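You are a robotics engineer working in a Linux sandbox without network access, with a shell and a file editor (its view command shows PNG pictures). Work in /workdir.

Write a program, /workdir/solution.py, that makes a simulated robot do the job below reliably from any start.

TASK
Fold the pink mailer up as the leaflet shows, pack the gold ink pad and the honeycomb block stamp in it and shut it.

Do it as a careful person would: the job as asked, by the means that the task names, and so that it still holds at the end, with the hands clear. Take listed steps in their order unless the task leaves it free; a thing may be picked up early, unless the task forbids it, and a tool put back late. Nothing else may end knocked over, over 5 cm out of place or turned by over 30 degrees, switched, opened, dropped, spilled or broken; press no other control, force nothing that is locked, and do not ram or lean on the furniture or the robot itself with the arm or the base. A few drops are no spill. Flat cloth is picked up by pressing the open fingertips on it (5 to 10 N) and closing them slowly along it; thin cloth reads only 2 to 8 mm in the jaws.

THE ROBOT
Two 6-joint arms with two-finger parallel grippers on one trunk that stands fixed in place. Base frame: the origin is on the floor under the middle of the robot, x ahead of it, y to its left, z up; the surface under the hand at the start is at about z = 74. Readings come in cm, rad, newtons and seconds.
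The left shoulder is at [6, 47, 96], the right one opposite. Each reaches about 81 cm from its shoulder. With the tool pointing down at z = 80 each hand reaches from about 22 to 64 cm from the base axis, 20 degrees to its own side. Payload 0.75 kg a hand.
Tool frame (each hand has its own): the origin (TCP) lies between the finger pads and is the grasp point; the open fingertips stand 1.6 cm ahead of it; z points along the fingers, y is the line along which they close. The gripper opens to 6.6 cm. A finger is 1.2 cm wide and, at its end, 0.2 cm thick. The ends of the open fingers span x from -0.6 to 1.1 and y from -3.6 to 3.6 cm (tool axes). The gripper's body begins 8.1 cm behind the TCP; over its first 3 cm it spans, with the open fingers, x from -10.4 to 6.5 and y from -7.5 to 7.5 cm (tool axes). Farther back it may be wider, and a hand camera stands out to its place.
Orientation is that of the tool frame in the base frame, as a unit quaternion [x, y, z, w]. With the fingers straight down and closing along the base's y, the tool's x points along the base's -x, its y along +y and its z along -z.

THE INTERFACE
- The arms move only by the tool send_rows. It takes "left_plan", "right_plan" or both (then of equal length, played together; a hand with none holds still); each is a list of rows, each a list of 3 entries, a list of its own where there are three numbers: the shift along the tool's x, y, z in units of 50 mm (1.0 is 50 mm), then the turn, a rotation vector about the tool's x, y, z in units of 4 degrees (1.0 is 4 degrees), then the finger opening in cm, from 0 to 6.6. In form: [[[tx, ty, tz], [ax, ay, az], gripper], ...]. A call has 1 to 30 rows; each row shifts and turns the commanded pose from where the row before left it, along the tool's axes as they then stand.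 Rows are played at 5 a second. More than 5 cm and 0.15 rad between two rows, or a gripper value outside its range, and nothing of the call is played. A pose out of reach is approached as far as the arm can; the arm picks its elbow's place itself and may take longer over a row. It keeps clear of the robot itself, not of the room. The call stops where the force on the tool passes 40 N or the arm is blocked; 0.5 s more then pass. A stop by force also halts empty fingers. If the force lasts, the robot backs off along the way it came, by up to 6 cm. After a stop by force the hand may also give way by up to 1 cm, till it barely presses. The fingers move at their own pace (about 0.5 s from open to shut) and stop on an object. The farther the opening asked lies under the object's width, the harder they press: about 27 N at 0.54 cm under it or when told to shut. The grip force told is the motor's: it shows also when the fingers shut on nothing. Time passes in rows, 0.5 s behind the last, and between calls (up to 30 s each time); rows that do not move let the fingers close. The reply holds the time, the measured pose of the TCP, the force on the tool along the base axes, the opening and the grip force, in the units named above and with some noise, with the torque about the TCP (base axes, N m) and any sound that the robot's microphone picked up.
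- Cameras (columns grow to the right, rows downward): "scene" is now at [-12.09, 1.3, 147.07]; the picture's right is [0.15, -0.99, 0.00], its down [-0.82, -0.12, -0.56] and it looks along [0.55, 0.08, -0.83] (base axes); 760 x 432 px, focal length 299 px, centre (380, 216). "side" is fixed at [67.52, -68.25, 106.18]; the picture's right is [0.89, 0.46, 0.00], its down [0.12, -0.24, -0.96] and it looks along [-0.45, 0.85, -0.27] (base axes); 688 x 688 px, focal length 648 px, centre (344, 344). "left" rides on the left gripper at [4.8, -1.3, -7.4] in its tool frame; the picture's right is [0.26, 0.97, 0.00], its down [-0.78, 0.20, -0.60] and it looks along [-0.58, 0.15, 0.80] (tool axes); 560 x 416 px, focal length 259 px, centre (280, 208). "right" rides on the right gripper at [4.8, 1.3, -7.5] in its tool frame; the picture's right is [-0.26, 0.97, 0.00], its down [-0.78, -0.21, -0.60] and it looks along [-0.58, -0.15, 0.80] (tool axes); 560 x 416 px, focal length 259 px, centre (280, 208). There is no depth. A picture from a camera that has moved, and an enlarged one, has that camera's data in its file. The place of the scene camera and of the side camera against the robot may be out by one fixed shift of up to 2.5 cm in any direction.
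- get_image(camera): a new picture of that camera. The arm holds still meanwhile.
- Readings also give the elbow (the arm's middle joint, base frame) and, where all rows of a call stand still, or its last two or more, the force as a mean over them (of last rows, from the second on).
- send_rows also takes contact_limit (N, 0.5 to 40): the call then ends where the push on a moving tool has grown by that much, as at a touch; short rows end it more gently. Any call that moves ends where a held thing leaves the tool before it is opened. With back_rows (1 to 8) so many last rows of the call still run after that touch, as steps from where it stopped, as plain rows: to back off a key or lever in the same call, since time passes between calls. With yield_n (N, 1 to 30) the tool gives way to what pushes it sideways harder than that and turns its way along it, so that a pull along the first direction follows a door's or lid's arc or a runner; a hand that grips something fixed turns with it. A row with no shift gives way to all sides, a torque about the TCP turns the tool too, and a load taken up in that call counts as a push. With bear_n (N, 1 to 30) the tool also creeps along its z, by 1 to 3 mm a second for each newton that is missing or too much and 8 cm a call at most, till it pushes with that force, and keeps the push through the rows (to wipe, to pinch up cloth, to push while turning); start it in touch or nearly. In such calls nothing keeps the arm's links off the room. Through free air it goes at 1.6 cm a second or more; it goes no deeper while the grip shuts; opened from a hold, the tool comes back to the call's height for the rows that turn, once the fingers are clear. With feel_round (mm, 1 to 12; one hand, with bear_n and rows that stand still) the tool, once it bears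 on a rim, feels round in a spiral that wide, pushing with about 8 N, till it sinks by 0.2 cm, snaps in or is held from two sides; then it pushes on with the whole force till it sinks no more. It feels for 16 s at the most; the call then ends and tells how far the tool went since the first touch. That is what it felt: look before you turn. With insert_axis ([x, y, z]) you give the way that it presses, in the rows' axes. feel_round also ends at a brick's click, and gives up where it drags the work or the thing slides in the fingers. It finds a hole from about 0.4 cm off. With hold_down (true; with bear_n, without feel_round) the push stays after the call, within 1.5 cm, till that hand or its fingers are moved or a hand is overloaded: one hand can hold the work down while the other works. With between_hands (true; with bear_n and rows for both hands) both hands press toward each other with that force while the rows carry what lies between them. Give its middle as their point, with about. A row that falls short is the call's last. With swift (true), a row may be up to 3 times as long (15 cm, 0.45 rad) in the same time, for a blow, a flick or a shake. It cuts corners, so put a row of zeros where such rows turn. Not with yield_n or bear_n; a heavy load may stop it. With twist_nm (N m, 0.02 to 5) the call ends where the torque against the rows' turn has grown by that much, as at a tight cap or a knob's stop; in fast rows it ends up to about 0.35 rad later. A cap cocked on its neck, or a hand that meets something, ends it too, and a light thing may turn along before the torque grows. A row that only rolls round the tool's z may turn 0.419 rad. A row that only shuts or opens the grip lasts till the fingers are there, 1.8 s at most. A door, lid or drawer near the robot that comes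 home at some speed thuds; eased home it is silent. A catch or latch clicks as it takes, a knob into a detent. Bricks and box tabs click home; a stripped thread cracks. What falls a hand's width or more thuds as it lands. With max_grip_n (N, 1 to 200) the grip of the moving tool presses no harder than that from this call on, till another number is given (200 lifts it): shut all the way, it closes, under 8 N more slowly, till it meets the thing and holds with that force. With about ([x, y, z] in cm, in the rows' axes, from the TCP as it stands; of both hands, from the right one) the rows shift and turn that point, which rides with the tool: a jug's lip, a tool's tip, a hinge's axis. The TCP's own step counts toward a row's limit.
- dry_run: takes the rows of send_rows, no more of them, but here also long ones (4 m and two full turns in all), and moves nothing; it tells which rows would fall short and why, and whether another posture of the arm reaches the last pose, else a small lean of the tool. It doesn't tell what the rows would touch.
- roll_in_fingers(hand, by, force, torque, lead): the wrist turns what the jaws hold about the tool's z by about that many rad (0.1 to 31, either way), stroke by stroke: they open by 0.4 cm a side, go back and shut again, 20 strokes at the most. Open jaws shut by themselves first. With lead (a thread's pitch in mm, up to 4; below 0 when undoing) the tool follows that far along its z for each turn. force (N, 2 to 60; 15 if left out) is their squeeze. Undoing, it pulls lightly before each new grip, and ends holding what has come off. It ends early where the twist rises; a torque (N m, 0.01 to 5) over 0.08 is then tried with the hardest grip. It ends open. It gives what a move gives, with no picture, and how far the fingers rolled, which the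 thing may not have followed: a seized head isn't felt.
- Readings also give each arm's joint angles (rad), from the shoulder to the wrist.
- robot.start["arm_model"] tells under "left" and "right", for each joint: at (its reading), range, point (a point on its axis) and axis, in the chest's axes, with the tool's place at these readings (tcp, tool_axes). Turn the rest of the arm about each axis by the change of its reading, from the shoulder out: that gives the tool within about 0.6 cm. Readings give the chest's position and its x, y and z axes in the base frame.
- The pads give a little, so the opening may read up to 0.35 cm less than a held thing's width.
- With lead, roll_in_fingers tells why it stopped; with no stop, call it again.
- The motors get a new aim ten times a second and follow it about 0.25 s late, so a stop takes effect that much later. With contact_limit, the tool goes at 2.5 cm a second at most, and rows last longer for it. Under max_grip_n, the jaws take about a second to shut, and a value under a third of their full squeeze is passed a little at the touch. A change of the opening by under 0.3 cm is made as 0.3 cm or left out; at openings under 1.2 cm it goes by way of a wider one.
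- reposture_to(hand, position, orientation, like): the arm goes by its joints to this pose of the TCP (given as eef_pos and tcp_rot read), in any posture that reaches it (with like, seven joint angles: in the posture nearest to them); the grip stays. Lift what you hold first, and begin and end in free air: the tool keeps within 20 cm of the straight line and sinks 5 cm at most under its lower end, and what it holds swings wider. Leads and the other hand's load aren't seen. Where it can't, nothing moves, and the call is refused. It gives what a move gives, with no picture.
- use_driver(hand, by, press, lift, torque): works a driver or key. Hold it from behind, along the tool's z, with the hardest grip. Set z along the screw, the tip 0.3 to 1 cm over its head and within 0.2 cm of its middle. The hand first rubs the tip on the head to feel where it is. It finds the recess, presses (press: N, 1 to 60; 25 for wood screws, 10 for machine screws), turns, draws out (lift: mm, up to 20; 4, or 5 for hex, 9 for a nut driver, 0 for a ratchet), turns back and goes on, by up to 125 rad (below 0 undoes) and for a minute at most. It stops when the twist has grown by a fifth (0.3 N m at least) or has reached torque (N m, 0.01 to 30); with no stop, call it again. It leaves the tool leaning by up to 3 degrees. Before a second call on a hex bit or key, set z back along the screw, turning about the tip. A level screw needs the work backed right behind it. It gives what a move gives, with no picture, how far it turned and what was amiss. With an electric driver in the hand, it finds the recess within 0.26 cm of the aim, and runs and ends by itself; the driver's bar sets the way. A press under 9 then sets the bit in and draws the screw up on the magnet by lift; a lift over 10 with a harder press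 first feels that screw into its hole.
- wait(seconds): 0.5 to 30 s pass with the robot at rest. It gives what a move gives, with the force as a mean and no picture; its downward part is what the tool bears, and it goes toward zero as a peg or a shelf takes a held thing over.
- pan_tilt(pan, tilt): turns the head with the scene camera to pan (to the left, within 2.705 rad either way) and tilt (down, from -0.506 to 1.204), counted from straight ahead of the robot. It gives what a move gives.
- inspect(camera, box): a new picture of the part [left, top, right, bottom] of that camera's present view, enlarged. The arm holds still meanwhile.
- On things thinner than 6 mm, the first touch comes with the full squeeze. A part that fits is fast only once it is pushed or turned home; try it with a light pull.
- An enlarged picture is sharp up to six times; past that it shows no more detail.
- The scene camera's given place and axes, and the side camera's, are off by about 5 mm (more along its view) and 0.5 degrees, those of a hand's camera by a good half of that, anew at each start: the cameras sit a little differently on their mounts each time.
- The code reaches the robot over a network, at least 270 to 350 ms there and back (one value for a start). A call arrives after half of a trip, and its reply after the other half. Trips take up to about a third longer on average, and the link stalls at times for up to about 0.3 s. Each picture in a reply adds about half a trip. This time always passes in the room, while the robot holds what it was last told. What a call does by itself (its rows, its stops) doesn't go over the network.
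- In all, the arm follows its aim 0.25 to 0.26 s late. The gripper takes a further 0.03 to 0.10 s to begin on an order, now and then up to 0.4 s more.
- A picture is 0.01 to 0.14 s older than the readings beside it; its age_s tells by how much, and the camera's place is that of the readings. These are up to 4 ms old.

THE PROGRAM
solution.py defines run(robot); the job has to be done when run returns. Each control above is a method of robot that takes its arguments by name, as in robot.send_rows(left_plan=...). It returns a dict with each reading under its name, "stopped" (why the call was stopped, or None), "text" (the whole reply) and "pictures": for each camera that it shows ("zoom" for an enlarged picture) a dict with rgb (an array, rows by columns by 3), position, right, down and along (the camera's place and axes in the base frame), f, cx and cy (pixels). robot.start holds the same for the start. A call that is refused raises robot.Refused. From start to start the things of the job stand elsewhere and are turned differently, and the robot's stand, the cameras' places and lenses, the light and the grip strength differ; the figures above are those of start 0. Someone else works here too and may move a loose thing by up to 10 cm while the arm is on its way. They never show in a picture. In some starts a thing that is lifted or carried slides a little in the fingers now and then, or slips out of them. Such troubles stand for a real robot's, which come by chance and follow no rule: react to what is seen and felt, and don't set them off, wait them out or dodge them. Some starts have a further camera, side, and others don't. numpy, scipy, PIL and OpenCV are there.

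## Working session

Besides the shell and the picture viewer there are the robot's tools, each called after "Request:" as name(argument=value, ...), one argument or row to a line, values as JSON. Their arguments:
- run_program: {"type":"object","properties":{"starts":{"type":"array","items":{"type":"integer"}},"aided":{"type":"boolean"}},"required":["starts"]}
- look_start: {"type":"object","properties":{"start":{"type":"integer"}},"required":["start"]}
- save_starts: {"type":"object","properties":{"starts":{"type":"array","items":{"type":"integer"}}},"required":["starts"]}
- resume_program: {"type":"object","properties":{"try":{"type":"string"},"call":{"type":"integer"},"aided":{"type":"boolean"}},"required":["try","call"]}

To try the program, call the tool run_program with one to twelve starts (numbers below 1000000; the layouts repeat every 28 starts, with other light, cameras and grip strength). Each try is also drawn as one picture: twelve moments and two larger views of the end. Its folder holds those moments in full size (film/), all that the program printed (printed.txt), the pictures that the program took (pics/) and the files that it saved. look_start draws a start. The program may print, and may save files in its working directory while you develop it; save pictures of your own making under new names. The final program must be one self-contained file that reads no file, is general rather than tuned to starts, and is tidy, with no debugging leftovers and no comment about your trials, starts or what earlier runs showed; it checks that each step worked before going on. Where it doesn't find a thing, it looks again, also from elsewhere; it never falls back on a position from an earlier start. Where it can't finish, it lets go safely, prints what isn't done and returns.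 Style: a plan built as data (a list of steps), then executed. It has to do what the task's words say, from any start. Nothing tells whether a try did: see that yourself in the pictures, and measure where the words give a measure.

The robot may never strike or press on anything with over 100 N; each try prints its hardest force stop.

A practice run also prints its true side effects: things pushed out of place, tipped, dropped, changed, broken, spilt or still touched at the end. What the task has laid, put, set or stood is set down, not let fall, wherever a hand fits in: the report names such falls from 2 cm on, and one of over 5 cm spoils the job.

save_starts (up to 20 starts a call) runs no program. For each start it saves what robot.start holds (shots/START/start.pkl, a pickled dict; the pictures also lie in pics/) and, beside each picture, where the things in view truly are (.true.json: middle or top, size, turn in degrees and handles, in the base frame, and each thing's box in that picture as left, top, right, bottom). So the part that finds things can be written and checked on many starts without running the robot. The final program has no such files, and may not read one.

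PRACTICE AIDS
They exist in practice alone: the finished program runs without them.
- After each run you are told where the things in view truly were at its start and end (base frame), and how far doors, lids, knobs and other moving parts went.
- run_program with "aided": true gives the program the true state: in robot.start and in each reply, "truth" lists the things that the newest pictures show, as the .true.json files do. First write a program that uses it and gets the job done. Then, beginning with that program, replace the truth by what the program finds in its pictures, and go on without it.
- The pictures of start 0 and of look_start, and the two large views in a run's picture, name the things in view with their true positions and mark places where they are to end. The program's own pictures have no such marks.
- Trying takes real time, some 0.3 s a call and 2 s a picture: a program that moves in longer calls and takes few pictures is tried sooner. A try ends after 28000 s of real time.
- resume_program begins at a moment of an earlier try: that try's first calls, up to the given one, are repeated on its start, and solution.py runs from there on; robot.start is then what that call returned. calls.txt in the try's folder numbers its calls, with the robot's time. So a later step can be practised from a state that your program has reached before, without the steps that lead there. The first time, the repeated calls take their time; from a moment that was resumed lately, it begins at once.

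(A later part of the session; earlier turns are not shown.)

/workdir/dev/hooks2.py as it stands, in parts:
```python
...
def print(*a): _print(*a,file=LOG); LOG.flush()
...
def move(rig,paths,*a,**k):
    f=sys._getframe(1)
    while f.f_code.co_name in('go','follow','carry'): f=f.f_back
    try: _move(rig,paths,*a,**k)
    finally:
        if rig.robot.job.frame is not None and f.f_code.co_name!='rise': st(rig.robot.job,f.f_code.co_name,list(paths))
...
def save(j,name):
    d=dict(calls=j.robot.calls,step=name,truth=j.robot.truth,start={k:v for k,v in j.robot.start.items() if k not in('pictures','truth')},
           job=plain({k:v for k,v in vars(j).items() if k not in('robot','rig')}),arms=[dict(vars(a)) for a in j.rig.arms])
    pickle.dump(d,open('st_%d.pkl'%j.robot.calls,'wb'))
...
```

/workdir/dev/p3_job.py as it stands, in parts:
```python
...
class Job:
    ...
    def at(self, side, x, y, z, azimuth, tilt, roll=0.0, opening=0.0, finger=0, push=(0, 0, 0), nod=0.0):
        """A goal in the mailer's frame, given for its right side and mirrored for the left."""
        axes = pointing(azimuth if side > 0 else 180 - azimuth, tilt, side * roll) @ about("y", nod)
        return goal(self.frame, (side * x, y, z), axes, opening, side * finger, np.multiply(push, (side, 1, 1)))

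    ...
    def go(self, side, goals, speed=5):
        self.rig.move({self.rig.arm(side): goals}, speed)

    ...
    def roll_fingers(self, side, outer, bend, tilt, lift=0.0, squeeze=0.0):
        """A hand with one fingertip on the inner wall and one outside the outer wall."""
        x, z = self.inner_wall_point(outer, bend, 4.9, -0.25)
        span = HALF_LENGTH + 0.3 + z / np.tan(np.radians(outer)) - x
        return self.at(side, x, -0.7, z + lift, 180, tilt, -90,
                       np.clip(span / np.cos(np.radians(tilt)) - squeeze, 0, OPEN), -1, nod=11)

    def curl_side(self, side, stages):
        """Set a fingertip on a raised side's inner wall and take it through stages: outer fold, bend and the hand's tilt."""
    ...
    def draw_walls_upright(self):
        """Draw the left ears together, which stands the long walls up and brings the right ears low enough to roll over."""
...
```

```bash
cd /workdir/dev; sed -n 298,402p p3_job.py; cat p4_plan.py; cat x13.py; cat build.sh; cat s.sh
```

```text
        self.rig.swing({self.rig.arm(side): tip(edge + 2, 8)})
        self.go(side, [tip(edge + 1.4, 2), tip(edge + 0.9, -0.25)], 6)
        self.go(side, [tip(edge - 1, -0.25)], 2)
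        self.go(side, [tip(edge - 1, 0.9)], 1)
        arc = [np.add(polar((edge - crease - 1) * (1 - 0.08 * part), 50 * part), (crease, 0.4))
               for part in (0.4, 0.6, 0.8, 1)]
        self.go(side, [tip(x, z, 8 + 2 * z) for x, z in arc], 3)
        self.go(side, [tip(edge + 2, arc[-1][1], 20)], 8)

    def wall_finger(self, end, x, angle, force=0.0, opening=4.5, yaw=0.0):
        """The right hand with a finger behind the front (-1) or back (+1) wall, and one before it."""
        y, z = polar(4.4, angle)
        roll = 90 - end * np.interp(angle, (20, 90, 145), (0, 90, 105 + 5 * end))
        push = polar(force, angle + 90)
        return self.at(1, x, end * (HALF_WIDTH + y), z + np.interp(angle, (0, 15, 90), (0.15, 0.4, 0.2)),
                       180 + end * yaw, np.interp(angle, (0, 20), (45, 52)), roll, opening, -1,
                       (0, end * push[0], push[1]))

    def lift_wall(self, end, hold):
        """Pry an ear up, slip a finger under it and lift its wall, which then stays half way up."""
        ear = EARS[end], 1
        self.hold(-1, *hold)
        for _ in range(3):
            if self.folds[ear] < 13:
                self.pry(1, end * 8.6, EAR_END, EAR_X)
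                self.rise([self.rig.right], 9)
                self.look({ear: 18}, settled=True)
        if self.folds[ear] < 6:
            raise Failed("the ear stays flat")
        self.rig.swing({self.rig.right: self.wall_finger(end, 17, 40)})
        self.go(1, [self.wall_finger(end, 16.5, 0), self.wall_finger(end, 11, 0)], 7)
        self.go(1, [self.wall_finger(end, 8.2, 0)], 3)
        self.go(1, [self.wall_finger(end, 8.2, angle, 2.5 + 0.055 * angle) for angle in np.linspace(10, 96 + 6 * end, 9)], 4)
        self.go(1, [self.wall_finger(end, 8.8, angle) for angle in (80, 60, 40, 25)] + [self.wall_finger(end, 17, 25)], 7)

    def crease_wall(self, end, hold):
        """Fold a half raised wall far over. Its ear is pressed flat on the way, or it would dig in."""
        self.hold(-1, *hold)
        first = max(self.folds[WALLS[end]] - 12, 20)
        self.rig.swing({self.rig.right: self.wall_finger(end, 17, max(first, 40))})
        self.go(1, [self.wall_finger(end, 16.5, first), self.wall_finger(end, 7.2, first)], 6)
        self.go(1, [self.wall_finger(end, 7.2, *stage) for stage in (
            (max(first, 50), 2), (65, 3), (80, 4), (86, 4, 0.7), (86, 4, 0.7, 26), (100, 6, 1, 18))], 4)
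        self.go(1, [self.wall_finger(end, 7.4, *stage) for stage in (
            (110, 8, 1.8, 8), (120, 9, 3.3), (130, 10, 4.5), (140, 10, 5), (148 + 4 * end, 11, 5.3))], 4)
        self.go(1, [self.wall_finger(end, 7.8, angle) for angle in (135, 110, 85, 60)] + [self.wall_finger(end, 17, 60)], 7)

    def nudge_walls(self):
        """Push the long walls upright and let them come back slowly: then they rest as steep as they can."""
        self.hold(-1, *HOLD_FOR_NUDGING)
        self.rig.swing({self.rig.right: self.at(1, 7, -10, 12, 180, 30)})
        self.go(1, [self.at(1, 7, y, z, 180, 30, push=(0, force, 0)) for y, z, force in (
            (-10, 4.5, 0), (-6, 4.8, 2), (-10, 4.5, 0), (-10, 12, 0))] + [self.at(1, 18, -10, 13, 180, 40)], 6)
        self.rig.swing({self.rig.right: self.at(1, 19, 11, 13, 180, 52)})
        self.go(1, [self.at(1, x, y, z, azimuth, 52, push=(0, -force, 0)) for x, y, z, azimuth, force in (
            (16, 11.5, 2.5, 180, 0), (8.2, 11, 2.2, 180, 0), (7.6, 6.2, 4, 198, 4), (8.2, 11, 2.5, 180, 0),
            (16, 11.5, 4, 180, 0), (20, 11, 14, 180, 0))], 6)

    # ------------------------------------------------ ears

    def ear_finger(self, side, end, wall, angle, force=0.0):
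        """A hand with its shut fingers on the outside of an ear."""
        axes, shift = hinged({WALLS[end]: wall, (EARS[end], 1): angle})[EARS[end], 1]
        azimuth = np.interp(angle, (50, 130), (180, 150)) if end > 0 else 180
        return self.at(side, *(axes @ [EAR_X + 4.2, end * (HALF_WIDTH + 3), -0.3] + shift), azimuth,
                       np.interp(angle, (50, 130), (45, 33)), push=force * axes[:, 2])

    def fold_ear(self, side, end):
        self.hold(-side, *HOLD_BETWEEN_WALLS)
        wall = self.folds[WALLS[end]]
        start = self.ear_finger(side, end, wall, -50)
        self.rig.swing({self.rig.arm(side): self.shifted(start, (4 * side, 0, 5))})
        self.go(side, [self.shifted(start, (4 * side, 0, 1)), start], 7)
        self.go(side, [self.ear_finger(side, end, np.interp(angle, (0, 40), (wall, wall + 8)), angle, 1 + angle / 70)
                       for angle in np.linspace(-25, 150, 12)], 5)
        self.go(side, [self.ear_finger(side, end, wall, angle) for angle in (120, 90, 60, 40)], 7)

    def spread_ears(self):
        """Push the open left hand through between the left ears, so that they stay out of their side wall's way."""
        def hand(x, z, force=0):
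            return self.at(-1, x, 0, z, 180, 62, 0, OPEN, push=(-force, 0, 0))

        self.hold_side_wall(1)
        self.rig.swing({self.rig.left: hand(17, 13)})
        self.go(-1, [hand(15, 9), hand(14, 3)], 7)
        self.go(-1, [hand(11, 3, 2), hand(7, 3, 6), hand(3.8, 3, 6)], 4)
        self.go(-1, [hand(8, 3), hand(14, 4), hand(16, 12)], 7)
        self.leave_side_wall(1)

    # ------------------------------------------------ side walls

    def hold_for_side(self, side):
        if side > 0:
            self.hold(-1, *HOLD_FOR_ROLLING)
        else:
            self.hold_side_wall(1)

    def leave_side_wall(self, side):
        self.let_go(side, 3)
        self.go(side, [self.at(side, 8.9, -0.7, z, 180, 0, -90, 3, nod=11) for z in (3, 13)], 6)

    def inner_wall_point(self, outer, bend, along, lift=0.0):
        """X and z of a point of the inner wall, with the outer wall and the two creases above it folded so far."""
        axes, shift = hinged(bent_side(1, outer, bend))["inner", 1]
        return (axes @ [INNER_X + along, 0, CARD / 2 + lift] + shift)[::2]


# ---------------------------------------------------------------- the plan

# What a step is called, what it does, how to tell that it is done, the folds that it should leave,
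# how often it may be tried, and whether the job can go on without it.
Step = namedtuple("Step", "name action done folds tries optional", defaults=({}, 3, False))


def make_plan(job):
    """The steps in the order of the leaflet."""
    def folded(name, angle):
        return lambda: job.folds[name] >= angle

    def at_place(place, tolerance):
        return lambda: apart(job.frame, place) < tolerance

    def lift(end, hold):
        return Step(f"lift the {WALLS[end]} wall", partial(job.lift_wall, end, hold), folded(WALLS[end], 25),
                    {WALLS[end]: 43, (EARS[end], 1): 30}, 4)

    def crease(end, hold, least, rest):
        return Step(f"crease the {WALLS[end]} wall", partial(job.crease_wall, end, hold), folded(WALLS[end], least),
                    {WALLS[end]: rest, (EARS[end], 1): 10})

    def slide(place, action):
        return Step(f"slide the mailer to x = {place.x:.0f}", action, at_place(place, 1.5), {}, 3, True)

    def raise_side(side):
        return Step(f"raise the {SIDES[side]} side", partial(job.raise_side, side), folded(("outer", side), 30),
                    bent_side(side, 45, 12), 4)

    def bend_side(side):
        return Step(f"bend the {SIDES[side]} side over", partial(job.bend_side, side), folded(("top", side), 35),
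                    bent_side(side, 42, 55), 2, True)

    def roll_side(side):
        return Step(f"roll the {SIDES[side]} side over and lock it", partial(job.roll_side, side),
                    lambda: is_locked(job.folds, side), {**bent_side(side, 45, 80), "back": 88, "front": 88})

    return [
        Step("calibrate arms and cameras", job.calibrate_hands, lambda: job.calibrated),
        *[Step(f"move the {item.name} out of the way", partial(job.set_aside, item),
               lambda item=item: not job.in_the_way(item), {}, 4) for item in (PAD, STAMP)],
        slide(FLAT_PLACE, job.square_blank),
        lift(1, HOLD_AT_FRONT),
        slide(HALF_WAY, partial(job.slide, HALF_WAY, HOLD_AT_FRONT)),
        crease(1, HOLD_ASLANT, 55, 63),
        slide(WORK_PLACE, partial(job.slide, WORK_PLACE, HOLD_AT_BACK)),
        lift(-1, HOLD_AT_BACK),
        crease(-1, HOLD_AT_BACK, 60, 73),
        *[Step(f"fold the {SIDES[side]} {EARS[end]} in", partial(job.fold_ear, side, end), folded((EARS[end], side), 55),
               {(EARS[end], side): 75}) for side in (1, -1) for end in (1, -1)],
        Step("stand the long walls up", job.nudge_walls, lambda: job.folds["back"] + job.folds["front"] >= 136,
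             {"back": 63, "front": 73}, 1, True),
        raise_side(1),
        bend_side(1),
        roll_side(1),
        Step("fold the left ears further in", job.spread_ears,
             lambda: min(job.folds[ear, -1] for ear in EARS.values()) >= 80, {(ear, -1): 90 for ear in EARS.values()}, 2, True),
        raise_side(-1),
        bend_side(-1),
        roll_side(-1),
        *[Step(f"pack the {item.name}", partial(job.pack, item), lambda item=item: item in job.packed, {}, 4)
          for item in (PAD, STAMP)],
        slide(CLOSING_PLACE, partial(job.slide_box, CLOSING_PLACE)),
        Step("fold the tuck flap", job.fold_tuck, folded("tuck", 42), {"tuck": 56}),
        *[Step(f"fold the {SIDES[side]} wing", partial(job.fold_wing, side), folded(("wing", side), 82),
               {("wing", side): 95}) for side in (1, -1)],
        Step("shut the lid", job.shut_lid, folded("lid", 85), {"lid": 90, "tuck": 90}),
    ]


def attempt(job, step):
    """Try a step once, take the hands away and look at what has come of it."""
    try:
        step.action()
    except (Failed, job.robot.Refused) as trouble:
        print(f"Could not {step.name}: {trouble}")
        job.back_off()
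    job.park()
    if job.calibrated:
        job.look(step.folds)


def execute(job, plan):
    """Work through the plan. Gives the steps that are left undone."""
    for number, step in enumerate(plan):
        try:
            for _ in range(step.tries):
                if not step.done():
                    attempt(job, step)
        except (Failed, job.robot.Refused) as trouble:
            print(f"Cannot go on: {trouble}")
            return plan[number:]
        if not step.done() and not step.optional:
            return plan[number:]
    return []


def run(robot):
    job = Job(robot)
    undone = execute(job, make_plan(job))
    if undone:
        print("Not done: " + "; ".join(step.name for step in undone))
    else:
        print("The mailer is folded, packed and shut.")
UNTIL='roll the left side over and lock it'; FROM='bend the right side over'
_mp=make_plan
def make_plan(j): return [s._replace(tries=min(s.tries,1 if 'roll' in s.name else 2)) for s in _mp(j)]
#!/bin/bash
# build.sh [extra.py|-] [RUNDIR/st_N.pkl]   (dev build)   |   build.sh final
cd /workdir/dev
P="p1_motion.py p2_vision.py p2b_shape.py p2c_items.py p3_job.py p4_plan.py"
if [ "$1" = final ]; then cat $P > ../solution.py; python3 -m py_compile ../solution.py; exit; fi
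X=$1; [ "$X" = - ] && X=
cat $P hooks2.py $X > ../solution.py
if [ -n "$2" ]; then python3 -c "
import zlib,base64,pickle,sys
b=open('/workdir/runs/$2','rb').read(); print('STATE=%r'%base64.b64encode(zlib.compress(b)).decode()); d=pickle.loads(b); print('resume at call',d['calls'],d['step'],file=sys.stderr)" >> ../solution.py; else echo "STATE=None" >> ../solution.py; fi
python3 -m py_compile ../solution.py
#!/bin/bash
# s.sh RUNDIR [from-call [to-call]] : summary (steps+looks) or detail
python3 - "$@" <<'P'
import sys,re
L=open('/workdir/runs/%s/dev.txt'%sys.argv[1]).read().split('\n')
def mis(l):
    a,_,b=l.partition('MISFIT'); m=[x for x in re.findall(r'(\w+) (-?\d+)/(-?\d+)',b) if abs(int(x[1])-int(x[2]))>11]
    return a.strip()+(' MIS '+' '.join('%s %s/%s'%x for x in m) if m else '')
def sq(l): return re.sub(r' +',' ',l).replace('[ ','[').replace(' ]',']').replace('. ',' ').replace('.]',']').replace('-0 ','0 ').strip()
if len(sys.argv)==2:
    out=[]
    for l in L:
        if l.startswith('STEP'): out.append([re.sub(r' the| over and lock it| out of the way| mailer to x =| gold ink| honeycomb block','',l[5:]),'',''])
        elif l.startswith(' LOOK '):
            m=re.match(r' LOOK \d+ (q\S+) (\[.*?\]) err (\[.*?\])(.*)',mis(l).join([' ',''])); e=[float(x) for x in m[3][1:-1].split()]
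            out[-1][1]=(m[2] if 'slide' in out[-1][0] or 'shut' in out[-1][0] else '')+(' ERR'+m[3] if max(abs(e[0]),abs(e[1]),abs(e[2])/3)>.35 else '')+re.sub(r' [LR](top|in)=[0-3]\b','',m[4])+(' '+m[1] if float(m[1][1:])<.15 else '')
        elif l.startswith(('Could','Cannot','Trace')): out[-1][2]+=' !'+l.split(': ',1)[-1][:90]
        elif l.startswith('NOT'): out[-1][2]+=' NOT'
        elif l.startswith('  !'): out[-1][2]+=' '+l[3:80]
    print(' | '.join(sq(' '.join(o)) for o in out))
else:
    a=int(sys.argv[2]); b=int(sys.argv[3]) if len(sys.argv)>3 else 1e9; c=0
    for l in L:
        m=re.search(r'\d+',l)
        if m and not l.startswith(('NOT','Could','Cannot')): c=int(m[0])
        if a<=c<=b: print(sq(mis(l))[:230])
P
```

```bash
cd /workdir/dev; cat p1_motion.py; cat hooks2.py
```

```text
import re
from collections import namedtuple
from functools import partial

import cv2
import numpy as np
from scipy.ndimage import map_coordinates
from scipy.optimize import least_squares, minimize
from scipy.spatial.transform import Rotation

TABLE = 74.0                    # height of the table top (all lengths in cm)
TIP = 1.6                       # fingertips ahead of the TCP
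OPEN = 6.6                      # widest opening of a gripper
UP = np.array([0.0, 0.0, 1.0])
JOINTS = [0, 1, 3, 4, 5, 6]     # the six moving joints among the seven that are read
JOINT_LAG = np.radians([0.28, 0.45, 0.5, 0.4, 0.3, 0.4])        # how far friction holds a joint back
JOINT_STIFFNESS = np.array([160.0, 260.0, 180.0, 40.0, 40.0, 15.0])  # N m per rad


class Failed(Exception):
    """A step did not get its result."""


# ---------------------------------------------------------------- geometry

def turn(vector):
    """Rotation matrix of a rotation vector (rad)."""
    return cv2.Rodrigues(np.asarray(vector, float))[0]


def turn_vector(matrix):
    return Rotation.from_matrix(matrix).as_rotvec()


def about(axis, degrees):
    return turn(np.eye(3)["xyz".index(axis)] * np.radians(degrees))


def polar(radius, degrees):
    return radius * np.cos(np.radians(degrees)), radius * np.sin(np.radians(degrees))


def pointing(azimuth, tilt, roll=0.0):
    """Tool axes with the fingers leaning from straight down toward an azimuth; at roll 0 they close level."""
    return about("z", azimuth) @ about("y", 180 - tilt) @ about("z", roll)


class Frame(namedtuple("Frame", "x y yaw")):
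    """A place on the table: origin and turn (degrees) in the base frame."""

    @property
    def axes(self):
        return about("z", self.yaw)

    def world(self, points):
        return np.asarray(points, float) @ self.axes.T + [self.x, self.y, TABLE]

    def local(self, points):
        return (np.asarray(points, float) - [self.x, self.y, TABLE]) @ self.axes


def apart(a, b):
    """How far two places differ (cm), a degree counting as 0.4 cm."""
    return np.linalg.norm(np.subtract(a, b) * (1, 1, 0.4))


def between(a, b):
    """Places from one to another, a few cm apart."""
    return [Frame(*place) for place in np.linspace(a, b, int(np.linalg.norm(np.subtract(b, a) * (1, 1, 0.2)) / 3) + 2)]


# Where a hand is to be: TCP, tool axes, opening, and the force (N) that it is to put on what it touches.
Goal = namedtuple("Goal", "position axes opening push")


def goal(frame, point, axes, opening=0.0, finger=0, push=(0, 0, 0)):
    """The goal that puts a fingertip (-1, +1, or 0 for midway between the two) on a point of a frame."""
    axes = frame.axes @ axes
    return Goal(frame.world(point) - axes @ [0, finger * opening / 2, TIP], axes, opening,
                frame.axes @ np.asarray(push, float))


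# ---------------------------------------------------------------- arms

class Arm:
    """One arm's kinematics. True joint angles are the read ones plus `offset`."""

    def __init__(self, name, start):
        model = start["arm_model"][name]
        chest = np.array(start["chest position"])
        self.name = name
        self.side = 1 if name == "right" else -1
        self.rest = np.array(model["at"])[JOINTS]
        self.limits = np.array(model["range"])[JOINTS] + [0.06, -0.06]
        self.points = np.array(model["point"])[JOINTS] + chest
        self.joint_axes = np.array([a / np.linalg.norm(a) for a in np.array(model["axis"])[JOINTS]])
        self.tcp = np.array(model["tcp"]) + chest
        self.tool = Rotation.from_matrix(np.array(model["tool_axes"]).T).as_matrix()
        self.offset = np.zeros(6)
        self.mount = np.zeros(6)
        self.read(start)
        self.opening = float(np.clip(self.width, 0, OPEN))
        self.restart()

    def read(self, reply):
        self.angles = np.array(reply[self.name + "_joint angles"])[JOINTS]
        self.reading = (np.array(reply[self.name + "_eef_pos"], float),
                        Rotation.from_quat(reply[self.name + "_tcp_rot"]).as_matrix())
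        self.width = reply[self.name + "_gripper_width"]
        self.force = np.array(reply[self.name + "_wrist_force"])

    def restart(self):
        """Go on from where the arm is, as the robot does after a stop."""
        self.command = self.reading
        self.target = self.angles + self.offset
        self.lead = np.zeros(6)
        self.push = np.zeros(3)

    def forward(self, angles):
        """TCP, tool axes and Jacobian."""
        axes, shift, points, lines = np.eye(3), np.zeros(3), [], []
        for point, axis, change in zip(self.points, self.joint_axes, angles - self.rest):
            points.append(axes @ point + shift)
            lines.append(axes @ axis)
            step = turn(lines[-1] * change)
            axes, shift = step @ axes, step @ (shift - points[-1]) + points[-1]
        tcp, lines = axes @ self.tcp + shift, np.array(lines)
        return tcp, axes @ self.tool, np.vstack([np.cross(lines, tcp - points).T, lines.T])

    def inverse(self, position, axes, angles):
        """Joint angles near the given ones for a pose, and how far they miss it (cm; a rad counts as 2 cm)."""
        weight = np.array([1, 1, 1, 12, 12, 12])
        for _ in range(80):
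            tcp, tool, jacobian = self.forward(angles)
            error = np.r_[position - tcp, turn_vector(axes @ tool.T)] * weight
            if np.linalg.norm(error) < 0.01:
                break
            jacobian = jacobian * weight[:, None]
            step = np.linalg.solve(jacobian.T @ jacobian + 0.2 * np.eye(6), jacobian.T @ error)
            angles = np.clip(angles + step * min(1, 0.3 / np.abs(step).max()), *self.limits.T)
        return angles, max(np.linalg.norm(error[:3]), np.linalg.norm(error[3:]) / 6)

    def posture(self, aim):
        """Joint angles for a goal with the wrist bent the usual way, or None if it is out of reach."""
        heading = np.arctan2(*(aim.position - self.points[0])[1::-1]) * self.joint_axes[0, 2]
        for roll in (0, -2, 2):
            angles, miss = self.inverse(aim.position, aim.axes, np.array([heading, 0.4, 1.6, 0, 1.0, roll]))
            if miss < 0.05 and angles[4] > 0:
                return angles
        return None

    def reaches(self, goals):
        """Whether the arm can go through these goals in one posture."""
        angles = self.posture(goals[0])
        if angles is None:
            return False
        for aim in goals:
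            angles, miss = self.inverse(aim.position, aim.axes, angles)
            if miss > 0.05:
                return False
        return True

    def pose(self):
        """The true TCP and tool axes."""
        return self.forward(self.angles + self.offset)[:2]

    def fingertip(self, finger=0):
        position, axes = self.pose()
        return position + axes @ [0, finger * self.width / 2, TIP]

    def aim(self):
        """The goal that the hand was last given."""
        return Goal(*self.forward(self.target)[:2], self.opening, self.push)

    def row(self, angles, opening, push):
        """The row that leads to true joint angles, allowing for joint friction and for a push."""
        change = angles - self.target
        self.lead = np.clip(self.lead + 3 * change, -JOINT_LAG, JOINT_LAG)
        self.target, self.opening, self.push = angles, opening, push
        give = self.forward(angles)[2][:3].T @ push / 100 / JOINT_STIFFNESS
        position, axes, _ = self.forward(angles - self.offset + self.lead + give)
        shift = self.command[1].T @ (position - self.command[0])
        rotation = turn_vector(self.command[1].T @ axes)
        shift *= min(1, 4.9 / max(np.linalg.norm(shift), 1e-9))
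        rotation *= min(1, 0.148 / max(np.linalg.norm(rotation), 1e-9))
        self.command = (self.command[0] + self.command[1] @ shift, self.command[1] @ turn(rotation))
        return [(shift / 5).tolist(), (np.degrees(rotation) / 4).tolist(), float(np.clip(opening, 0, OPEN))]


class Rig:
    """Moves the arms through goals."""

    def __init__(self, robot):
        self.robot = robot
        self.left, self.right = Arm("left", robot.start), Arm("right", robot.start)
        self.arms = (self.left, self.right)
        self.heard = ""

    def arm(self, side):
        return self.right if side > 0 else self.left

    def take(self, reply):
        for arm in self.arms:
            arm.read(reply)
        self.heard += reply["text"]
        return reply

    def play(self, tracks, carrying=False, **options):
        """Play lists of (joint angles, opening, push), one list per arm, all of one length.

        After a stop the rest is played with lighter pushes; the third stop ends it."""
        done, stops, length = 0, 0, len(next(iter(tracks.values())))
        tracks = {arm: tracks.get(arm, [(arm.target, arm.opening, arm.push)] * length) for arm in self.arms}
        ease = 1.0
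        while done < length:
            before = {arm: dict(vars(arm)) for arm in tracks}
            plans = {arm.name + "_plan": [arm.row(angles, opening, ease * push)
                                          for angles, opening, push in track[done:done + 30]]
                     for arm, track in tracks.items()}
            forecast = self.robot.dry_run(**plans)["text"]
            if "short" in forecast or "every row is in reach" not in forecast:
                for arm in tracks:
                    vars(arm).update(before[arm])
                raise Failed(forecast)
            stop = self.take(self.robot.send_rows(**plans, **options))["stopped"]
            if not stop:
                done += 30
                continue
            for arm in tracks:
                arm.restart()
            stops += 1
            row = re.search(r"row (\d+)", stop)
            if carrying or stops > 2 or not row:
                raise Failed(stop)
            done += int(row.group(1)) - 1
            ease *= 1 if "left the tool" in stop else 0.6

    def move(self, paths, speed=8.0, slack=0.6, **options):
        """Take each hand along straight lines through its goals, in step with the other (speed in cm/s)."""
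        last = {arm: arm.aim() for arm in paths}
        angles = {arm: arm.target for arm in paths}
        tracks = {arm: [] for arm in paths}
        for index in range(max(map(len, paths.values()))):
            aims = {arm: path[min(index, len(path) - 1)] for arm, path in paths.items()}
            turns = {arm: turn_vector(last[arm].axes.T @ aims[arm].axes) for arm in paths}
            rows = int(np.ceil(max(max(np.linalg.norm(aims[arm].position - last[arm].position) * 5 / speed,
                                       np.linalg.norm(turns[arm]) / 0.11,
                                       np.linalg.norm(aims[arm].push - last[arm].push) / 5,
                                       abs(aims[arm].opening - last[arm].opening) * 2 / speed, 1)
                                   for arm in paths) - 0.01))
            for arm in paths:
                a, b = last[arm], aims[arm]
                for part in np.arange(1, rows + 1) / rows:
                    angles[arm], miss = arm.inverse(a.position + part * (b.position - a.position),
                                                    a.axes @ turn(part * turns[arm]), angles[arm])
                    if miss > slack:
                        raise Failed(f"the {arm.name} hand cannot reach {np.round(b.position)}")
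                    tracks[arm].append((angles[arm], a.opening + part * (b.opening - a.opening),
                                        a.push + part * (b.push - a.push)))
            last = aims
        self.play(tracks, **options)

    def follow(self, paths, speed):
        """Like move, but goal by goal, each time making up for what a hand missed at the last."""
        trims = {arm: np.zeros(3) for arm in paths}
        for aims in zip(*paths.values()):
            self.move({arm: [aim._replace(position=aim.position + trims[arm])] for arm, aim in zip(paths, aims)}, speed)
            for arm, aim in zip(paths, aims):
                miss = (aim.position - arm.pose()[0]) * [1, 1, aim.push[2] > -5]
                trims[arm] = np.clip(trims[arm] + 0.7 * miss, -1.5, 1.5)

    def swing(self, aims):
        """Take hands through free air to their goals, joint by joint."""
        ends = {arm: arm.posture(aim) for arm, aim in aims.items()}
        rows = 1
        for arm, end in ends.items():
            if end is None:
                raise Failed(f"the {arm.name} hand cannot reach {np.round(aims[arm].position)}")
            for part in np.linspace(0, 1, 5):
                rate = arm.forward(arm.target + part * (end - arm.target))[2] @ (end - arm.target)
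                rows = max(rows, np.linalg.norm(rate[:3]) / 3.5, np.linalg.norm(rate[3:]) / 0.12,
                           np.abs(end - arm.target).max() / 0.15)
        parts = np.linspace(0, 1, int(np.ceil(rows)) + 1)[1:]
        self.play({arm: [(arm.target + part * (end - arm.target), aims[arm].opening, np.zeros(3)) for part in parts]
                   for arm, end in ends.items()})

    def pause(self, seconds=0.5):
        self.take(self.robot.wait(seconds=seconds))


# ---------------------------------------------------------------- dev hooks
import pickle, base64, zlib, traceback, sys, time
np.set_printoptions(precision=2, suppress=True, linewidth=200)
KEY={'front wall':'front','back wall':'back','lid':'lid','tuck flap':'tuck'}
for _s,_n in ((-1,'left'),(1,'right')):
    for _k,_v in {'front ear':'front ear','back ear':'back ear','outer wall':'outer','wall top':'top','inner wall':'inner','lid wing':'wing'}.items(): KEY[_n+' '+_k]=(_v,_s)
N=lambda k:{'front':'F','back':'B'}.get(k,k) if isinstance(k,str) else 'LR'[k[1]>0]+k[0].replace('back ear','be').replace('front ear','fe').replace('outer','out').replace('inner','in')
LOG=open('dev.txt','w'); _print=print; BRIEF=[]
def print(*a): _print(*a,file=LOG); LOG.flush()
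class Spy:
    def __init__(s,robot,calls): s._r=robot; s.start=robot.start; s.Refused=robot.Refused; s.calls=calls; s.truth={}; s.fresh=set(); s.note(robot.start); s.job=None
    def note(s,r):
        if r.get('truth'): s.fresh=set()
        for t in r.get('truth') or []: s.truth[t['name']]=t; s.fresh.add(t['name'])
    def __getattr__(s,n):
        f=getattr(s._r,n)
        def call(**k):
            r=f(**k); s.calls+=1; s.note(r)
            if n=='send_rows':
                known=('t:','chest','head','stops so')+tuple(h+k for h in ('left_','right_') for k in ('eef','tcp','wrist','gripper','joint','elbow'))+('left joints allow','right joints allow')
                extra=[l for l in r['text'].split('\n') if not l.startswith(known) and 'joints allow' not in l and 'mean force' not in l]
                if extra: print('  ![%d]'%s.calls,' / '.join(extra)[:260])
            return r
        return call
def tframe(j):
    T=j.robot.truth; m=T['pink mailer']; yaw=m['yaw']
    ps={'left outer wall':(-9.32,0),'right outer wall':(9.32,0),'front wall':(0,-5.9),'back wall':(0,5.9)}
    A=[(ps[k],T['pink mailer '+k]['pivot'][:2]) for k in ps if 'pink mailer '+k in j.robot.fresh]+[((0,0),m['centre'][:2])]
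    a=np.array([x[0] for x in A],float); b=np.array([x[1] for x in A])
    if len(A)>2:
        a0,b0=a-a.mean(0),b-b.mean(0); y=np.degrees(np.arctan2((a0[:,0]*b0[:,1]-a0[:,1]*b0[:,0]).sum(),(a0*b0).sum())); yaw=np.clip(y,yaw-.5,yaw+.5)
    return Frame(*(b-a@about('z',yaw)[:2,:2].T).mean(0),yaw)
def tfolds(j): return {KEY[n[12:]]:t['now'] for n,t in j.robot.truth.items() if n[12:] in KEY and 'now' in t and n in j.robot.fresh}
SHOWN={}
def st(j,tag='',arms=(),finger=0):
    R=j.robot; m=R.truth.get('pink mailer')
    h=' '.join('%s=%d'%(N(k),round(v)) for k,v in tfolds(j).items() if abs(v-SHOWN.get(k,0))>=1.5 and not SHOWN.update({k:v}))
    s=' '.join('%s%s e%s F%s w%.2f'%(a.name[0],np.round(j.frame.local(a.fingertip(finger*a.side)),1),np.round(j.frame.axes.T@(a.pose()[0]-a.aim().position),1),np.round(j.frame.axes.T@a.force).astype(int),a.width) for a in arms)
    print('  %d %s |'%(R.calls,tag),h,'|',m and '%s %s %s %d t%d'%(*m['centre'],m['yaw'],m['tilt']),s)
_move=Rig.move
def move(rig,paths,*a,**k):
    f=sys._getframe(1)
    while f.f_code.co_name in('go','follow','carry'): f=f.f_back
    try: _move(rig,paths,*a,**k)
    finally:
        if rig.robot.job.frame is not None and f.f_code.co_name!='rise': st(rig.robot.job,f.f_code.co_name,list(paths))
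Rig.move=move
_fit=Shape.fit; LAST={}
def fit(S,frame,folds,unknown,loose):
    t=time.time(); r=_fit(S,frame,folds,unknown,loose); LAST.update(q=r[2],t=time.time()-t,prior=(tuple(frame),dict(folds),unknown,loose),cam=tuple(S.camera)); return r
Shape.fit=fit
_scene=Job.scene
def scene(j,corners):
    r=_scene(j,corners); LAST['rgb']=r[0].rgb; return r
Job.scene=scene
_look=Job.look
def look(j,expected=None,settled=False):
    try: return _look(j,expected,settled)
    finally:
        T=tfolds(j); e=np.subtract(j.frame,tframe(j)) if T else np.zeros(3)
        if getattr(j,'tied',None) is None: j.tied=e; print(' tied',e)
        bad=' '.join('%s %d/%d'%(N(k),j.folds[k],v) for k,v in T.items() if abs(j.folds[k]-v)>5)
        print(' LOOK%s %d q%.2f'%('.' if settled else '',j.robot.calls,LAST['q']),np.round(j.frame,1),'err',np.round(e-j.tied,1),' '.join('%s=%d'%(N(k),j.folds[k]) for k in (expected or {})),'MISFIT '+bad if bad else '')
        if not settled or expected or apart(e,j.tied)>0.5:
            pickle.dump(dict(jpg=cv2.imencode('.png',LAST['rgb'])[1],cam=LAST['cam'],prior=LAST['prior'],frame=tuple(np.add(tframe(j),j.tied)) if T else tuple(j.frame),folds={**j.folds,**T},fresh=set(T)),open('ob_%04d.pkl'%j.robot.calls,'wb'))
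Job.look=look
_match=match_item
def match_item(item,rgb,camera,centre,reach,floor=0.0):
    p,q=_match(item,rgb,camera,centre,reach,floor); t=JOB.robot.truth.get(item.name)
    print(' ITEM',JOB.robot.calls,item.name[:5],'q%.2f'%q,np.round(p,1),'floor %.1f'%floor,t and ('true',t['centre'],t['yaw'],t['tilt'],item.name in JOB.robot.fresh)); return p,q
def plain(o):
    if isinstance(o,Item): return ('@item',o.name)
    if isinstance(o,tuple) and hasattr(o,'_fields'): return ('@nt',type(o).__name__,[plain(x) for x in o])
    if isinstance(o,(list,set)): return type(o)(plain(x) for x in o)
    if isinstance(o,dict): return {plain(k):plain(x) for k,x in o.items()}
    return o
def unplain(o):
    if isinstance(o,tuple) and len(o) and isinstance(o[0],str):
        if o[0]=='@item': return PAD if o[1]==PAD.name else STAMP
        if o[0]=='@nt': return globals()[o[1]](*[unplain(x) for x in o[2]])
    if isinstance(o,(list,set)): return type(o)(unplain(x) for x in o)
    if isinstance(o,dict): return {unplain(k):unplain(x) for k,x in o.items()}
    return o
def save(j,name):
    d=dict(calls=j.robot.calls,step=name,truth=j.robot.truth,start={k:v for k,v in j.robot.start.items() if k not in('pictures','truth')},
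           job=plain({k:v for k,v in vars(j).items() if k not in('robot','rig')}),arms=[dict(vars(a)) for a in j.rig.arms])
    pickle.dump(d,open('st_%d.pkl'%j.robot.calls,'wb'))
_attempt=attempt
def attempt(job,step):
    save(job,step.name); print('STEP',job.robot.calls,step.name)
    if BRIEF and BRIEF[-1][0]==step.name: BRIEF[-1][1]+=1
    else: BRIEF.append([step.name,1])
    _attempt(job,step)
    if not step.done(): print('NOT DONE',step.name)
def snap(j,q=(0,0,4),half=16,cam='scene'):
    c=j.overview if cam=='scene' else j.side_cam; p=j.frame.world(q); u,v=c.project(p); hw=half*c.f/((p-c.position)@c.axes[:,2]); W,H=2*c.centre; hh=hw*H/W
    j.robot.inspect(camera=cam,box=[max(0,int(u-hw)),max(0,int(v-hh)),min(int(W),int(u+hw)),min(int(H),int(v+hh))])
UNTIL=FROM=None; experiment=None
def run(robot):
    global JOB
    d=pickle.loads(zlib.decompress(base64.b64decode(STATE))) if STATE else None
    R=Spy(robot,d['calls'] if d else 0)
    if d: R.start=d['start']; R.truth={**d['truth'],**R.truth}
    JOB=j=Job(R); R.job=j
    if d:
        for a,v in zip(j.rig.arms,d['arms']): vars(a).update(v)
        vars(j).update(unplain(d['job']))
    elif 'side' in robot.start['pictures']: j.side_cam=Camera.of(robot.start['pictures']['side'])
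    plan=make_plan(j); names=[s.name for s in plan]
    plan=plan[names.index(FROM or d['step'].replace('crease the right side','raise the right side')) if d else 0:names.index(UNTIL)+1 if UNTIL else None]
    try:
        left=experiment(j) if experiment else execute(j,plan)
        _print('UNDONE: '+left[0].name if left else 'ALL DONE','| repeated:',[b for b in BRIEF if b[1]>1])
    except Exception: _print(traceback.format_exc()[-700:]); print(traceback.format_exc())
```

```bash
cd /workdir/dev; cat p2b_shape.py; grep -n "def roll_side" -B40 -A45 p3_job_054.py | sed -n 1,120p; ./s.sh 065_start3 559 | head -70
```

```text
# ---------------------------------------------------------------- the folded mailer in a picture

PANELS = [None] + list(FLAPS)
GRID = 0.05                       # cell size of the map of the flat blank
GRID_CORNER = np.array([-25.0, -15.0])


def panel_tables():
    """A map of the flat blank with each panel's number, and points along the panels' rims."""
    numbers = np.full((1000, 1000), 255, np.uint8)
    rims = []
    for number, name in enumerate(PANELS):
        polygon = FLAPS[name][3] if name else BOTTOM
        if cv2.contourArea(np.float32(polygon), True) < 0:
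            polygon = polygon[::-1]
        cv2.fillPoly(numbers, [np.int32(np.round((polygon - GRID_CORNER) / GRID))[:, ::-1]], number)
        points, outward = rim_points([polygon], 0.6)
        cut = np.ones(len(points), bool)
        for flap, (parent, point, direction, _) in FLAPS.items():
            if name in (flap, parent):
                cut &= np.abs((points - point) @ direction[::-1]) > 0.01
        rims.append((np.full(len(points), number), lifted(points, CARD / 2), lifted(outward, 0), cut))
    return (numbers, *map(np.concatenate, zip(*rims)))


PANEL_MAP, EDGE_PANEL, EDGE_POINT, EDGE_OUTWARD, EDGE_CUT = panel_tables()

# The panels' rims that a camera should see: points of the outline against the room with the way out across it in
# the picture, and points of cut edges that show in front of other panels; all with weights.
Edges = namedtuple("Edges", "outline across outline_weight cuts cut_weight")


def visible_edges(camera, frame, folds, reach):
    """The edges of a mailer with these folds; `reach` is how many pixels to either side have to be clear."""
    axes, shifts = map(np.array, zip(*hinged(folds).values()))
    eye, view = frame.local(camera.position), frame.axes.T @ camera.axes
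    eyes = np.einsum("pij,pi->pj", axes, eye - shifts).astype(np.float32)

    def depths(rays):
        """How far along each ray each panel is met (infinite where it is not)."""
        rays = np.float32(rays) @ np.float32(axes)
        far = (CARD / 2 - eyes[:, 2:]) / (rays[..., 2] + 1e-9)
        cells = np.clip((eyes[:, None, :2] + far[..., None] * rays[..., :2] - GRID_CORNER) / GRID, 0, 999).astype(int)
        return np.where(PANEL_MAP[cells[..., 0], cells[..., 1]] == np.arange(len(PANELS))[:, None], far, np.inf)

    turns = axes[EDGE_PANEL]
    points = np.einsum("nij,nj->ni", turns, EDGE_POINT) + shifts[EDGE_PANEL]
    outward, normal = np.einsum("nij,nj->ni", turns, EDGE_OUTWARD), turns[:, :, 2]
    rays = points - eye
    distance = np.linalg.norm(rays, axis=1)
    rays /= distance[:, None]
    seen = depths(rays).min(0) > distance - 0.12
    points, outward, normal, rays, cut = (values[seen] for values in (points, outward, normal, rays, EDGE_CUT))
    across = np.cross(np.cross(normal, outward), rays)
    length = np.linalg.norm(across, axis=1)
    across *= (np.sign((across * outward).sum(1)) / (length + 1e-9))[:, None]
    step = across * max(reach / camera.f, 0.003)
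    inner, outer = (np.isfinite(depths(rays + way * step)).any(0) for way in (-1, 1))
    surface = np.where(cut[:, None], -np.sign((normal * rays).sum(1))[:, None] * normal, across) * CARD / 2
    facing = -(outward * rays).sum(1)
    on_outline, dashed = inner & ~outer, cut & (facing > 0.3) & (points[:, 2] > 0.5)
    return Edges((points + surface)[on_outline], (across @ view[:, :2])[on_outline],
                 (length * np.where(cut, 1, 0.5))[on_outline], points[dashed], (length * np.minimum(1.5 * facing, 1))[dashed])


class Shape:
    """Fits the mailer's place and folds to a scene picture."""

    def __init__(self, colours, camera):
        self.camera = camera
        self.scale = camera.f / 900                 # pixels to a millimetre at the mailer, about
        self.votes = np.float32(colours.pink) - (~colours.pink & (colours.light > 0.55 * colours.table_light))
        size = 2 * int(2.5 * self.scale) + 3
        green = np.log(colours.rgb[..., 1:].min(-1).astype(np.float32) + 20)
        lines = cv2.morphologyEx(green, cv2.MORPH_TOPHAT, cv2.getStructuringElement(cv2.MORPH_ELLIPSE, (size, size)))
        dashes = cv2.GaussianBlur(np.clip(lines * 4 - 0.4, 0, 1), (0, 0), 1.5 * self.scale)
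        self.dashes = (np.minimum(5 * dashes, 2) - 1) * cv2.GaussianBlur(np.abs(self.votes), (0, 0), 3 * self.scale)
        self.blurred = {}

    def agreement(self, edges, frame, blur):
        """How well edges at a place agree with the picture, blurred by so many millimetres."""
        reach = blur * self.scale
        if blur not in self.blurred:
            self.blurred[blur] = cv2.GaussianBlur(self.votes, (0, 0), reach)
        pixels = self.camera.project(frame.world(edges.outline))
        inside, outside = (sample(self.blurred[blur], pixels + way * reach * edges.across) for way in (-1, 1))
        total = np.minimum(inside, -outside) @ edges.outline_weight
        if blur < 4:
            total += 0.7 * sample(self.dashes, self.camera.project(frame.world(edges.cuts))) @ edges.cut_weight
        return total

    def score(self, frame, folds, blur):
        return self.agreement(visible_edges(self.camera, frame, folds, blur * self.scale), frame, blur)

    def place(self, frame, folds, blurs):
        """The best place near a given one."""
        for blur in blurs:
            edges = visible_edges(self.camera, frame, folds, blur * self.scale)
            simplex = frame + np.vstack([np.zeros(3), np.diag([0.1, 0.1, 0.4])]) * blur
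            frame = Frame(*minimize(lambda place: -self.agreement(edges, Frame(*place), blur), frame, method="Nelder-Mead",
                                    options={"initial_simplex": simplex, "xatol": 0.02, "fatol": 0.1}).x)
        return frame

    def best(self, frame, folds, choices, blur, doubt=np.inf):
        """The best of several changes to the folds; with a doubt (degrees), large changes count against."""
        def merit(choice):
            return (self.score(frame, {**folds, **choice}, blur)
                    - sum((angle - folds[name]) ** 2 for name, angle in choice.items()) / doubt ** 2)

        return {**folds, **max(choices, key=merit)}

    def search(self, frame, folds):
        """The best place on a coarse grid round a given one."""
        edges = visible_edges(self.camera, frame, folds, 10 * self.scale)
        places = [Frame(*place) for place in frame + np.mgrid[-10.5:11:1.5, -10.5:11:1.5, -24:25:6].reshape(3, -1).T]
        return max(places, key=lambda place: self.agreement(edges, place, 10))

    def refine(self, frame, folds, unknown, loose):
        frame = self.place(frame, folds, (10, 5))
        for blur in (3, 1.5):
            for name in unknown:
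                folds = self.best(frame, folds, fold_choices(name, unknown), 3)
            for name in springy_flaps(folds):
                if name in loose or name in unknown:
                    changes = np.arange(-4, 5) * blur * fineness(name)
                    folds = self.best(frame, folds, [{name: folds[name] + change} for change in changes], blur, 6)
            frame = self.place(frame, folds, (blur,))
        edges = visible_edges(self.camera, frame, folds, 2 * self.scale)
        return frame, folds, self.agreement(edges, frame, 2) / (edges.outline_weight.sum() + 1)

    def fit(self, frame, folds, unknown, loose):
        """The place, the folds and the quality of the fit. Unknown folds may have any angle, loose ones a near one."""
        near, elsewhere = self.refine(frame, folds, unknown, loose), self.search(frame, folds)
        if apart(elsewhere, near[0]) > 2.5:
            far = self.refine(elsewhere, folds, unknown, loose)
            if far[2] > near[2] + 0.05:
                return far
        return near


def fold_choices(name, unknown):
    """The angles that a flap may rest at, together with the flaps that hang on it."""
    if name[0] == "outer":
        return [bent_side(name[1], outer, bend) for outer in range(0, 91, 5)
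                for bend in (0, 12, 25, 40, 55, 70, 90, 110)] + [{}]
    if name[0] in ("top", "inner"):
        return [{}]
    if name == "lid":
        return [{name: angle, "tuck": tuck} for angle in range(0, 91, 3) for tuck in (57, 90)]
    if (f"{name} ear", 1) in unknown:
        return [{name: angle, (f"{name} ear", 1): ear} for angle in np.arange(0, 91, 4 * fineness(name)) for ear in (5, 22, 40)]
    return [{name: angle} for angle in np.arange(0, 115, 3 * fineness(name))]


def fineness(name):
    """How much finer than usual a fold's angle has to be sought, because a long flap hangs on it."""
    return {"back": 0.4, "lid": 0.5}.get(name, 1.0)


def bent_side(side, outer, bend):
    """The folds of a side that is bent over: the first crease at its top gives before the second."""
    top = min(0.9 * bend, 88)
    return {("outer", side): outer, ("top", side): top, ("inner", side): bend - top}


def locked_side(side):
    return {("outer", side): 90, ("top", side): 81, ("inner", side): 99}


def is_locked(folds, side):
    return folds["inner", side] > 94


def springy_flaps(folds):
    """The flaps that have been folded and may since have moved a little."""
    def free(name):
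        if isinstance(name, str):
            return True
        return name[0] == "wing" or name[0] != "inner" and not is_locked(folds, name[1])

    return [name for name in FLAPS if folds[name] > 5 and free(name)]
LOOK 559 q0.33 [39.1 3 -90.9] err [0 0 0.3] Rout=45 Rtop=19 Rin=2
NOT DONE bend the right side over
STEP 559 roll the right side over and lock it
LOOK 562 q0.32 [39.1 3 -90.9] err [0 0 0.2]
564 draw_walls_upright | | 39.1 2.8 74.1 -91 t0 l[-7.4 0.5 13.2] e[0 -0.1 0.1] F[-4 -4 3] w6.60
566 draw_walls_upright | | 39.1 2.8 74.1 -91 t0 l[-7.3 0.7 9.3] e[0.1 -0.1 0.2] F[-2 -4 4] w6.60
568 draw_walls_upright | | 39.1 2.8 74.1 -91 t0 l[-7.5 0.7 8.4] e[0 -0.1 0.4] F[-2 -4 3] w6.60
570 draw_walls_upright | Rbe=85 Lfe=81 B=90 F=83 Lbe=79 | 39.1 2.8 74.2 -91 t0 l[-7.2 0.5 5.8] e[0.2 0.4 0.6] F[-4 -4 18] w0.72
LOOK 571 q0.47 [39.1 3 -90.8] err [0 0 0.3] B=88 F=85
575 curl_side | Rout=34 | 39.1 2.8 74.1 -91 t0 r[21.6 -0.6 5.4] e[0.2 0.1 0.3] F[5 -3 2] w3.31
577 curl_side | Rbe=90 Rout=90 Rtop=84 Rin=18 Rfe=90 | 39.1 2.8 74.1 -91 t0 r[7.6 -0.3 4.9] e[0.1 0.4 0.5] F[7 -5 5] w6.60
![579] stopped in row 5 (right hand): the held thing left the tool; the commanded pose is now the measured one
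581 press_tabs_home | Rtop=90 Rin=74 F=86 | 39.1 2.9 74.1 -91 t0 r[8.5 0 3.2] e[0.3 0.7 0.7] F[10 -4 8] w1.82
583 press_tabs_home | Lfe=78 Rtop=73 Rin=100 Lbe=76 | 39.1 2.9 74.1 -91 t0 r[8.7 0 3.2] e[0.2 0.7 0.9] F[-3 2 7] w1.22
585 press_tabs_home | Rtop=71 Rin=109 | 39.2 3.0 74.2 -91 t1 r[8.8 0.1 3.3] e[0.2 0.8 0.9] F[12 -6 7] w1.03
587 press_tabs_home | Rtop=62 Rin=118 | 39.2 3.0 74.1 -91 t0 r[8.7 0 3.1] e[0.1 0.7 0.7] F[-5 5 5] w0.91
589 press_tabs_home | Lout=2 Rtop=70 Rin=110 | 39.2 3.0 74.3 -91 t1 r[8.8 0 3.3] e[0.2 0.7 0.9] F[13 -6 8] w1.01
591 press_tabs_home | Rtop=61 Rin=119 | 39.2 3.0 74.1 -91 t0 r[8.7 0.1 2.9] e[0.2 0.8 0.5] F[-8 6 2] w0.91
593 press_tabs_home | Rtop=69 Rin=111 | 39.2 3.0 74.4 -91 t1 r[8.8 0 3.3] e[0.2 0.6 0.9] F[12 -6 7] w0.98
595 press_tabs_home | Rtop=61 Rin=118 Lbe=74 | 39.2 3.0 74.1 -91 t0 r[8.7 0 2.9] e[0.1 0.7 0.5] F[-4 5 3] w0.82
597 uncurl_side | Lfe=77 Rout=87 | 39.2 2.9 74.2 -91 t1 r[18.9 -0.9 13.4] e[0.1 -0.2 -0.2] F[0 0 -5] w6.41
599 release_walls | Lfe=73 B=69 Rout=49 Rtop=46 Rin=65 F=75 Lbe=70 | 38.9 2.7 74.1 -90 t0 l[-7.1 -0.3 7.9] e[0 -0.3 -0.8] F[0 2 -6] w3.24
LOOK 606 q0.23 [38.8 2.9 -90.6] err [-0.1 0.1 0] Rout=46 Rtop=83 Rin=22 B=67 F=78 MIS Rtop 83/46 Rin 22/64
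NOT DONE roll the right side over and lock it
```

```bash
cd /workdir/dev; cat > x14.py <<'E'
def experiment(j):
    side=1
    j.draw_walls_upright()
    j.curl_side(side, ((55, 55, 10), (72, 65, 15), (84, 80, 18), (86, 95, 15), (86, 112, 10)))
    j.rig.heard=""
    j.go(side, [j.roll_fingers(side, *stage) for stage in ((86, 132, 2), (87, 145, -3, 0.3), (88, 157, -4, 0.5, 0.2), (90, 166, 2, 0.9, 0.5))], 3)
    j.go(side, [j.roll_fingers(side, 90, 182, 3, 1.5, 1)] * 4, 2)
    save(j,'x')
    arm=j.rig.right
    def hand(z,push,tilt=0): return j.at(side,8.95,-0.2,z,180,tilt,-90,0,0,(0,0,-push),nod=11)
    j.rig.move({arm:[hand(3.0,0)]*5},2,max_grip_n=10)
    for z,p in ((2.8,5),(2.5,10),(2.2,14),(1.9,17),(1.6,20),(1.3,20)):
        j.go(side,[hand(z,p)]*2,2)
        if 'click' in j.rig.heard: break
    print('heard click' , 'click' in j.rig.heard)
E
sed -i "s/^UNTIL=FROM=None; experiment=None/UNTIL=FROM=None; experiment=None/" hooks2.py; ./build.sh x14.py 065_start3/st_559.pkl; ls ../runs | tail -3
```

```text
063_start3
064_start3
065_start3resume at call 559 roll the right side over and lock it
```

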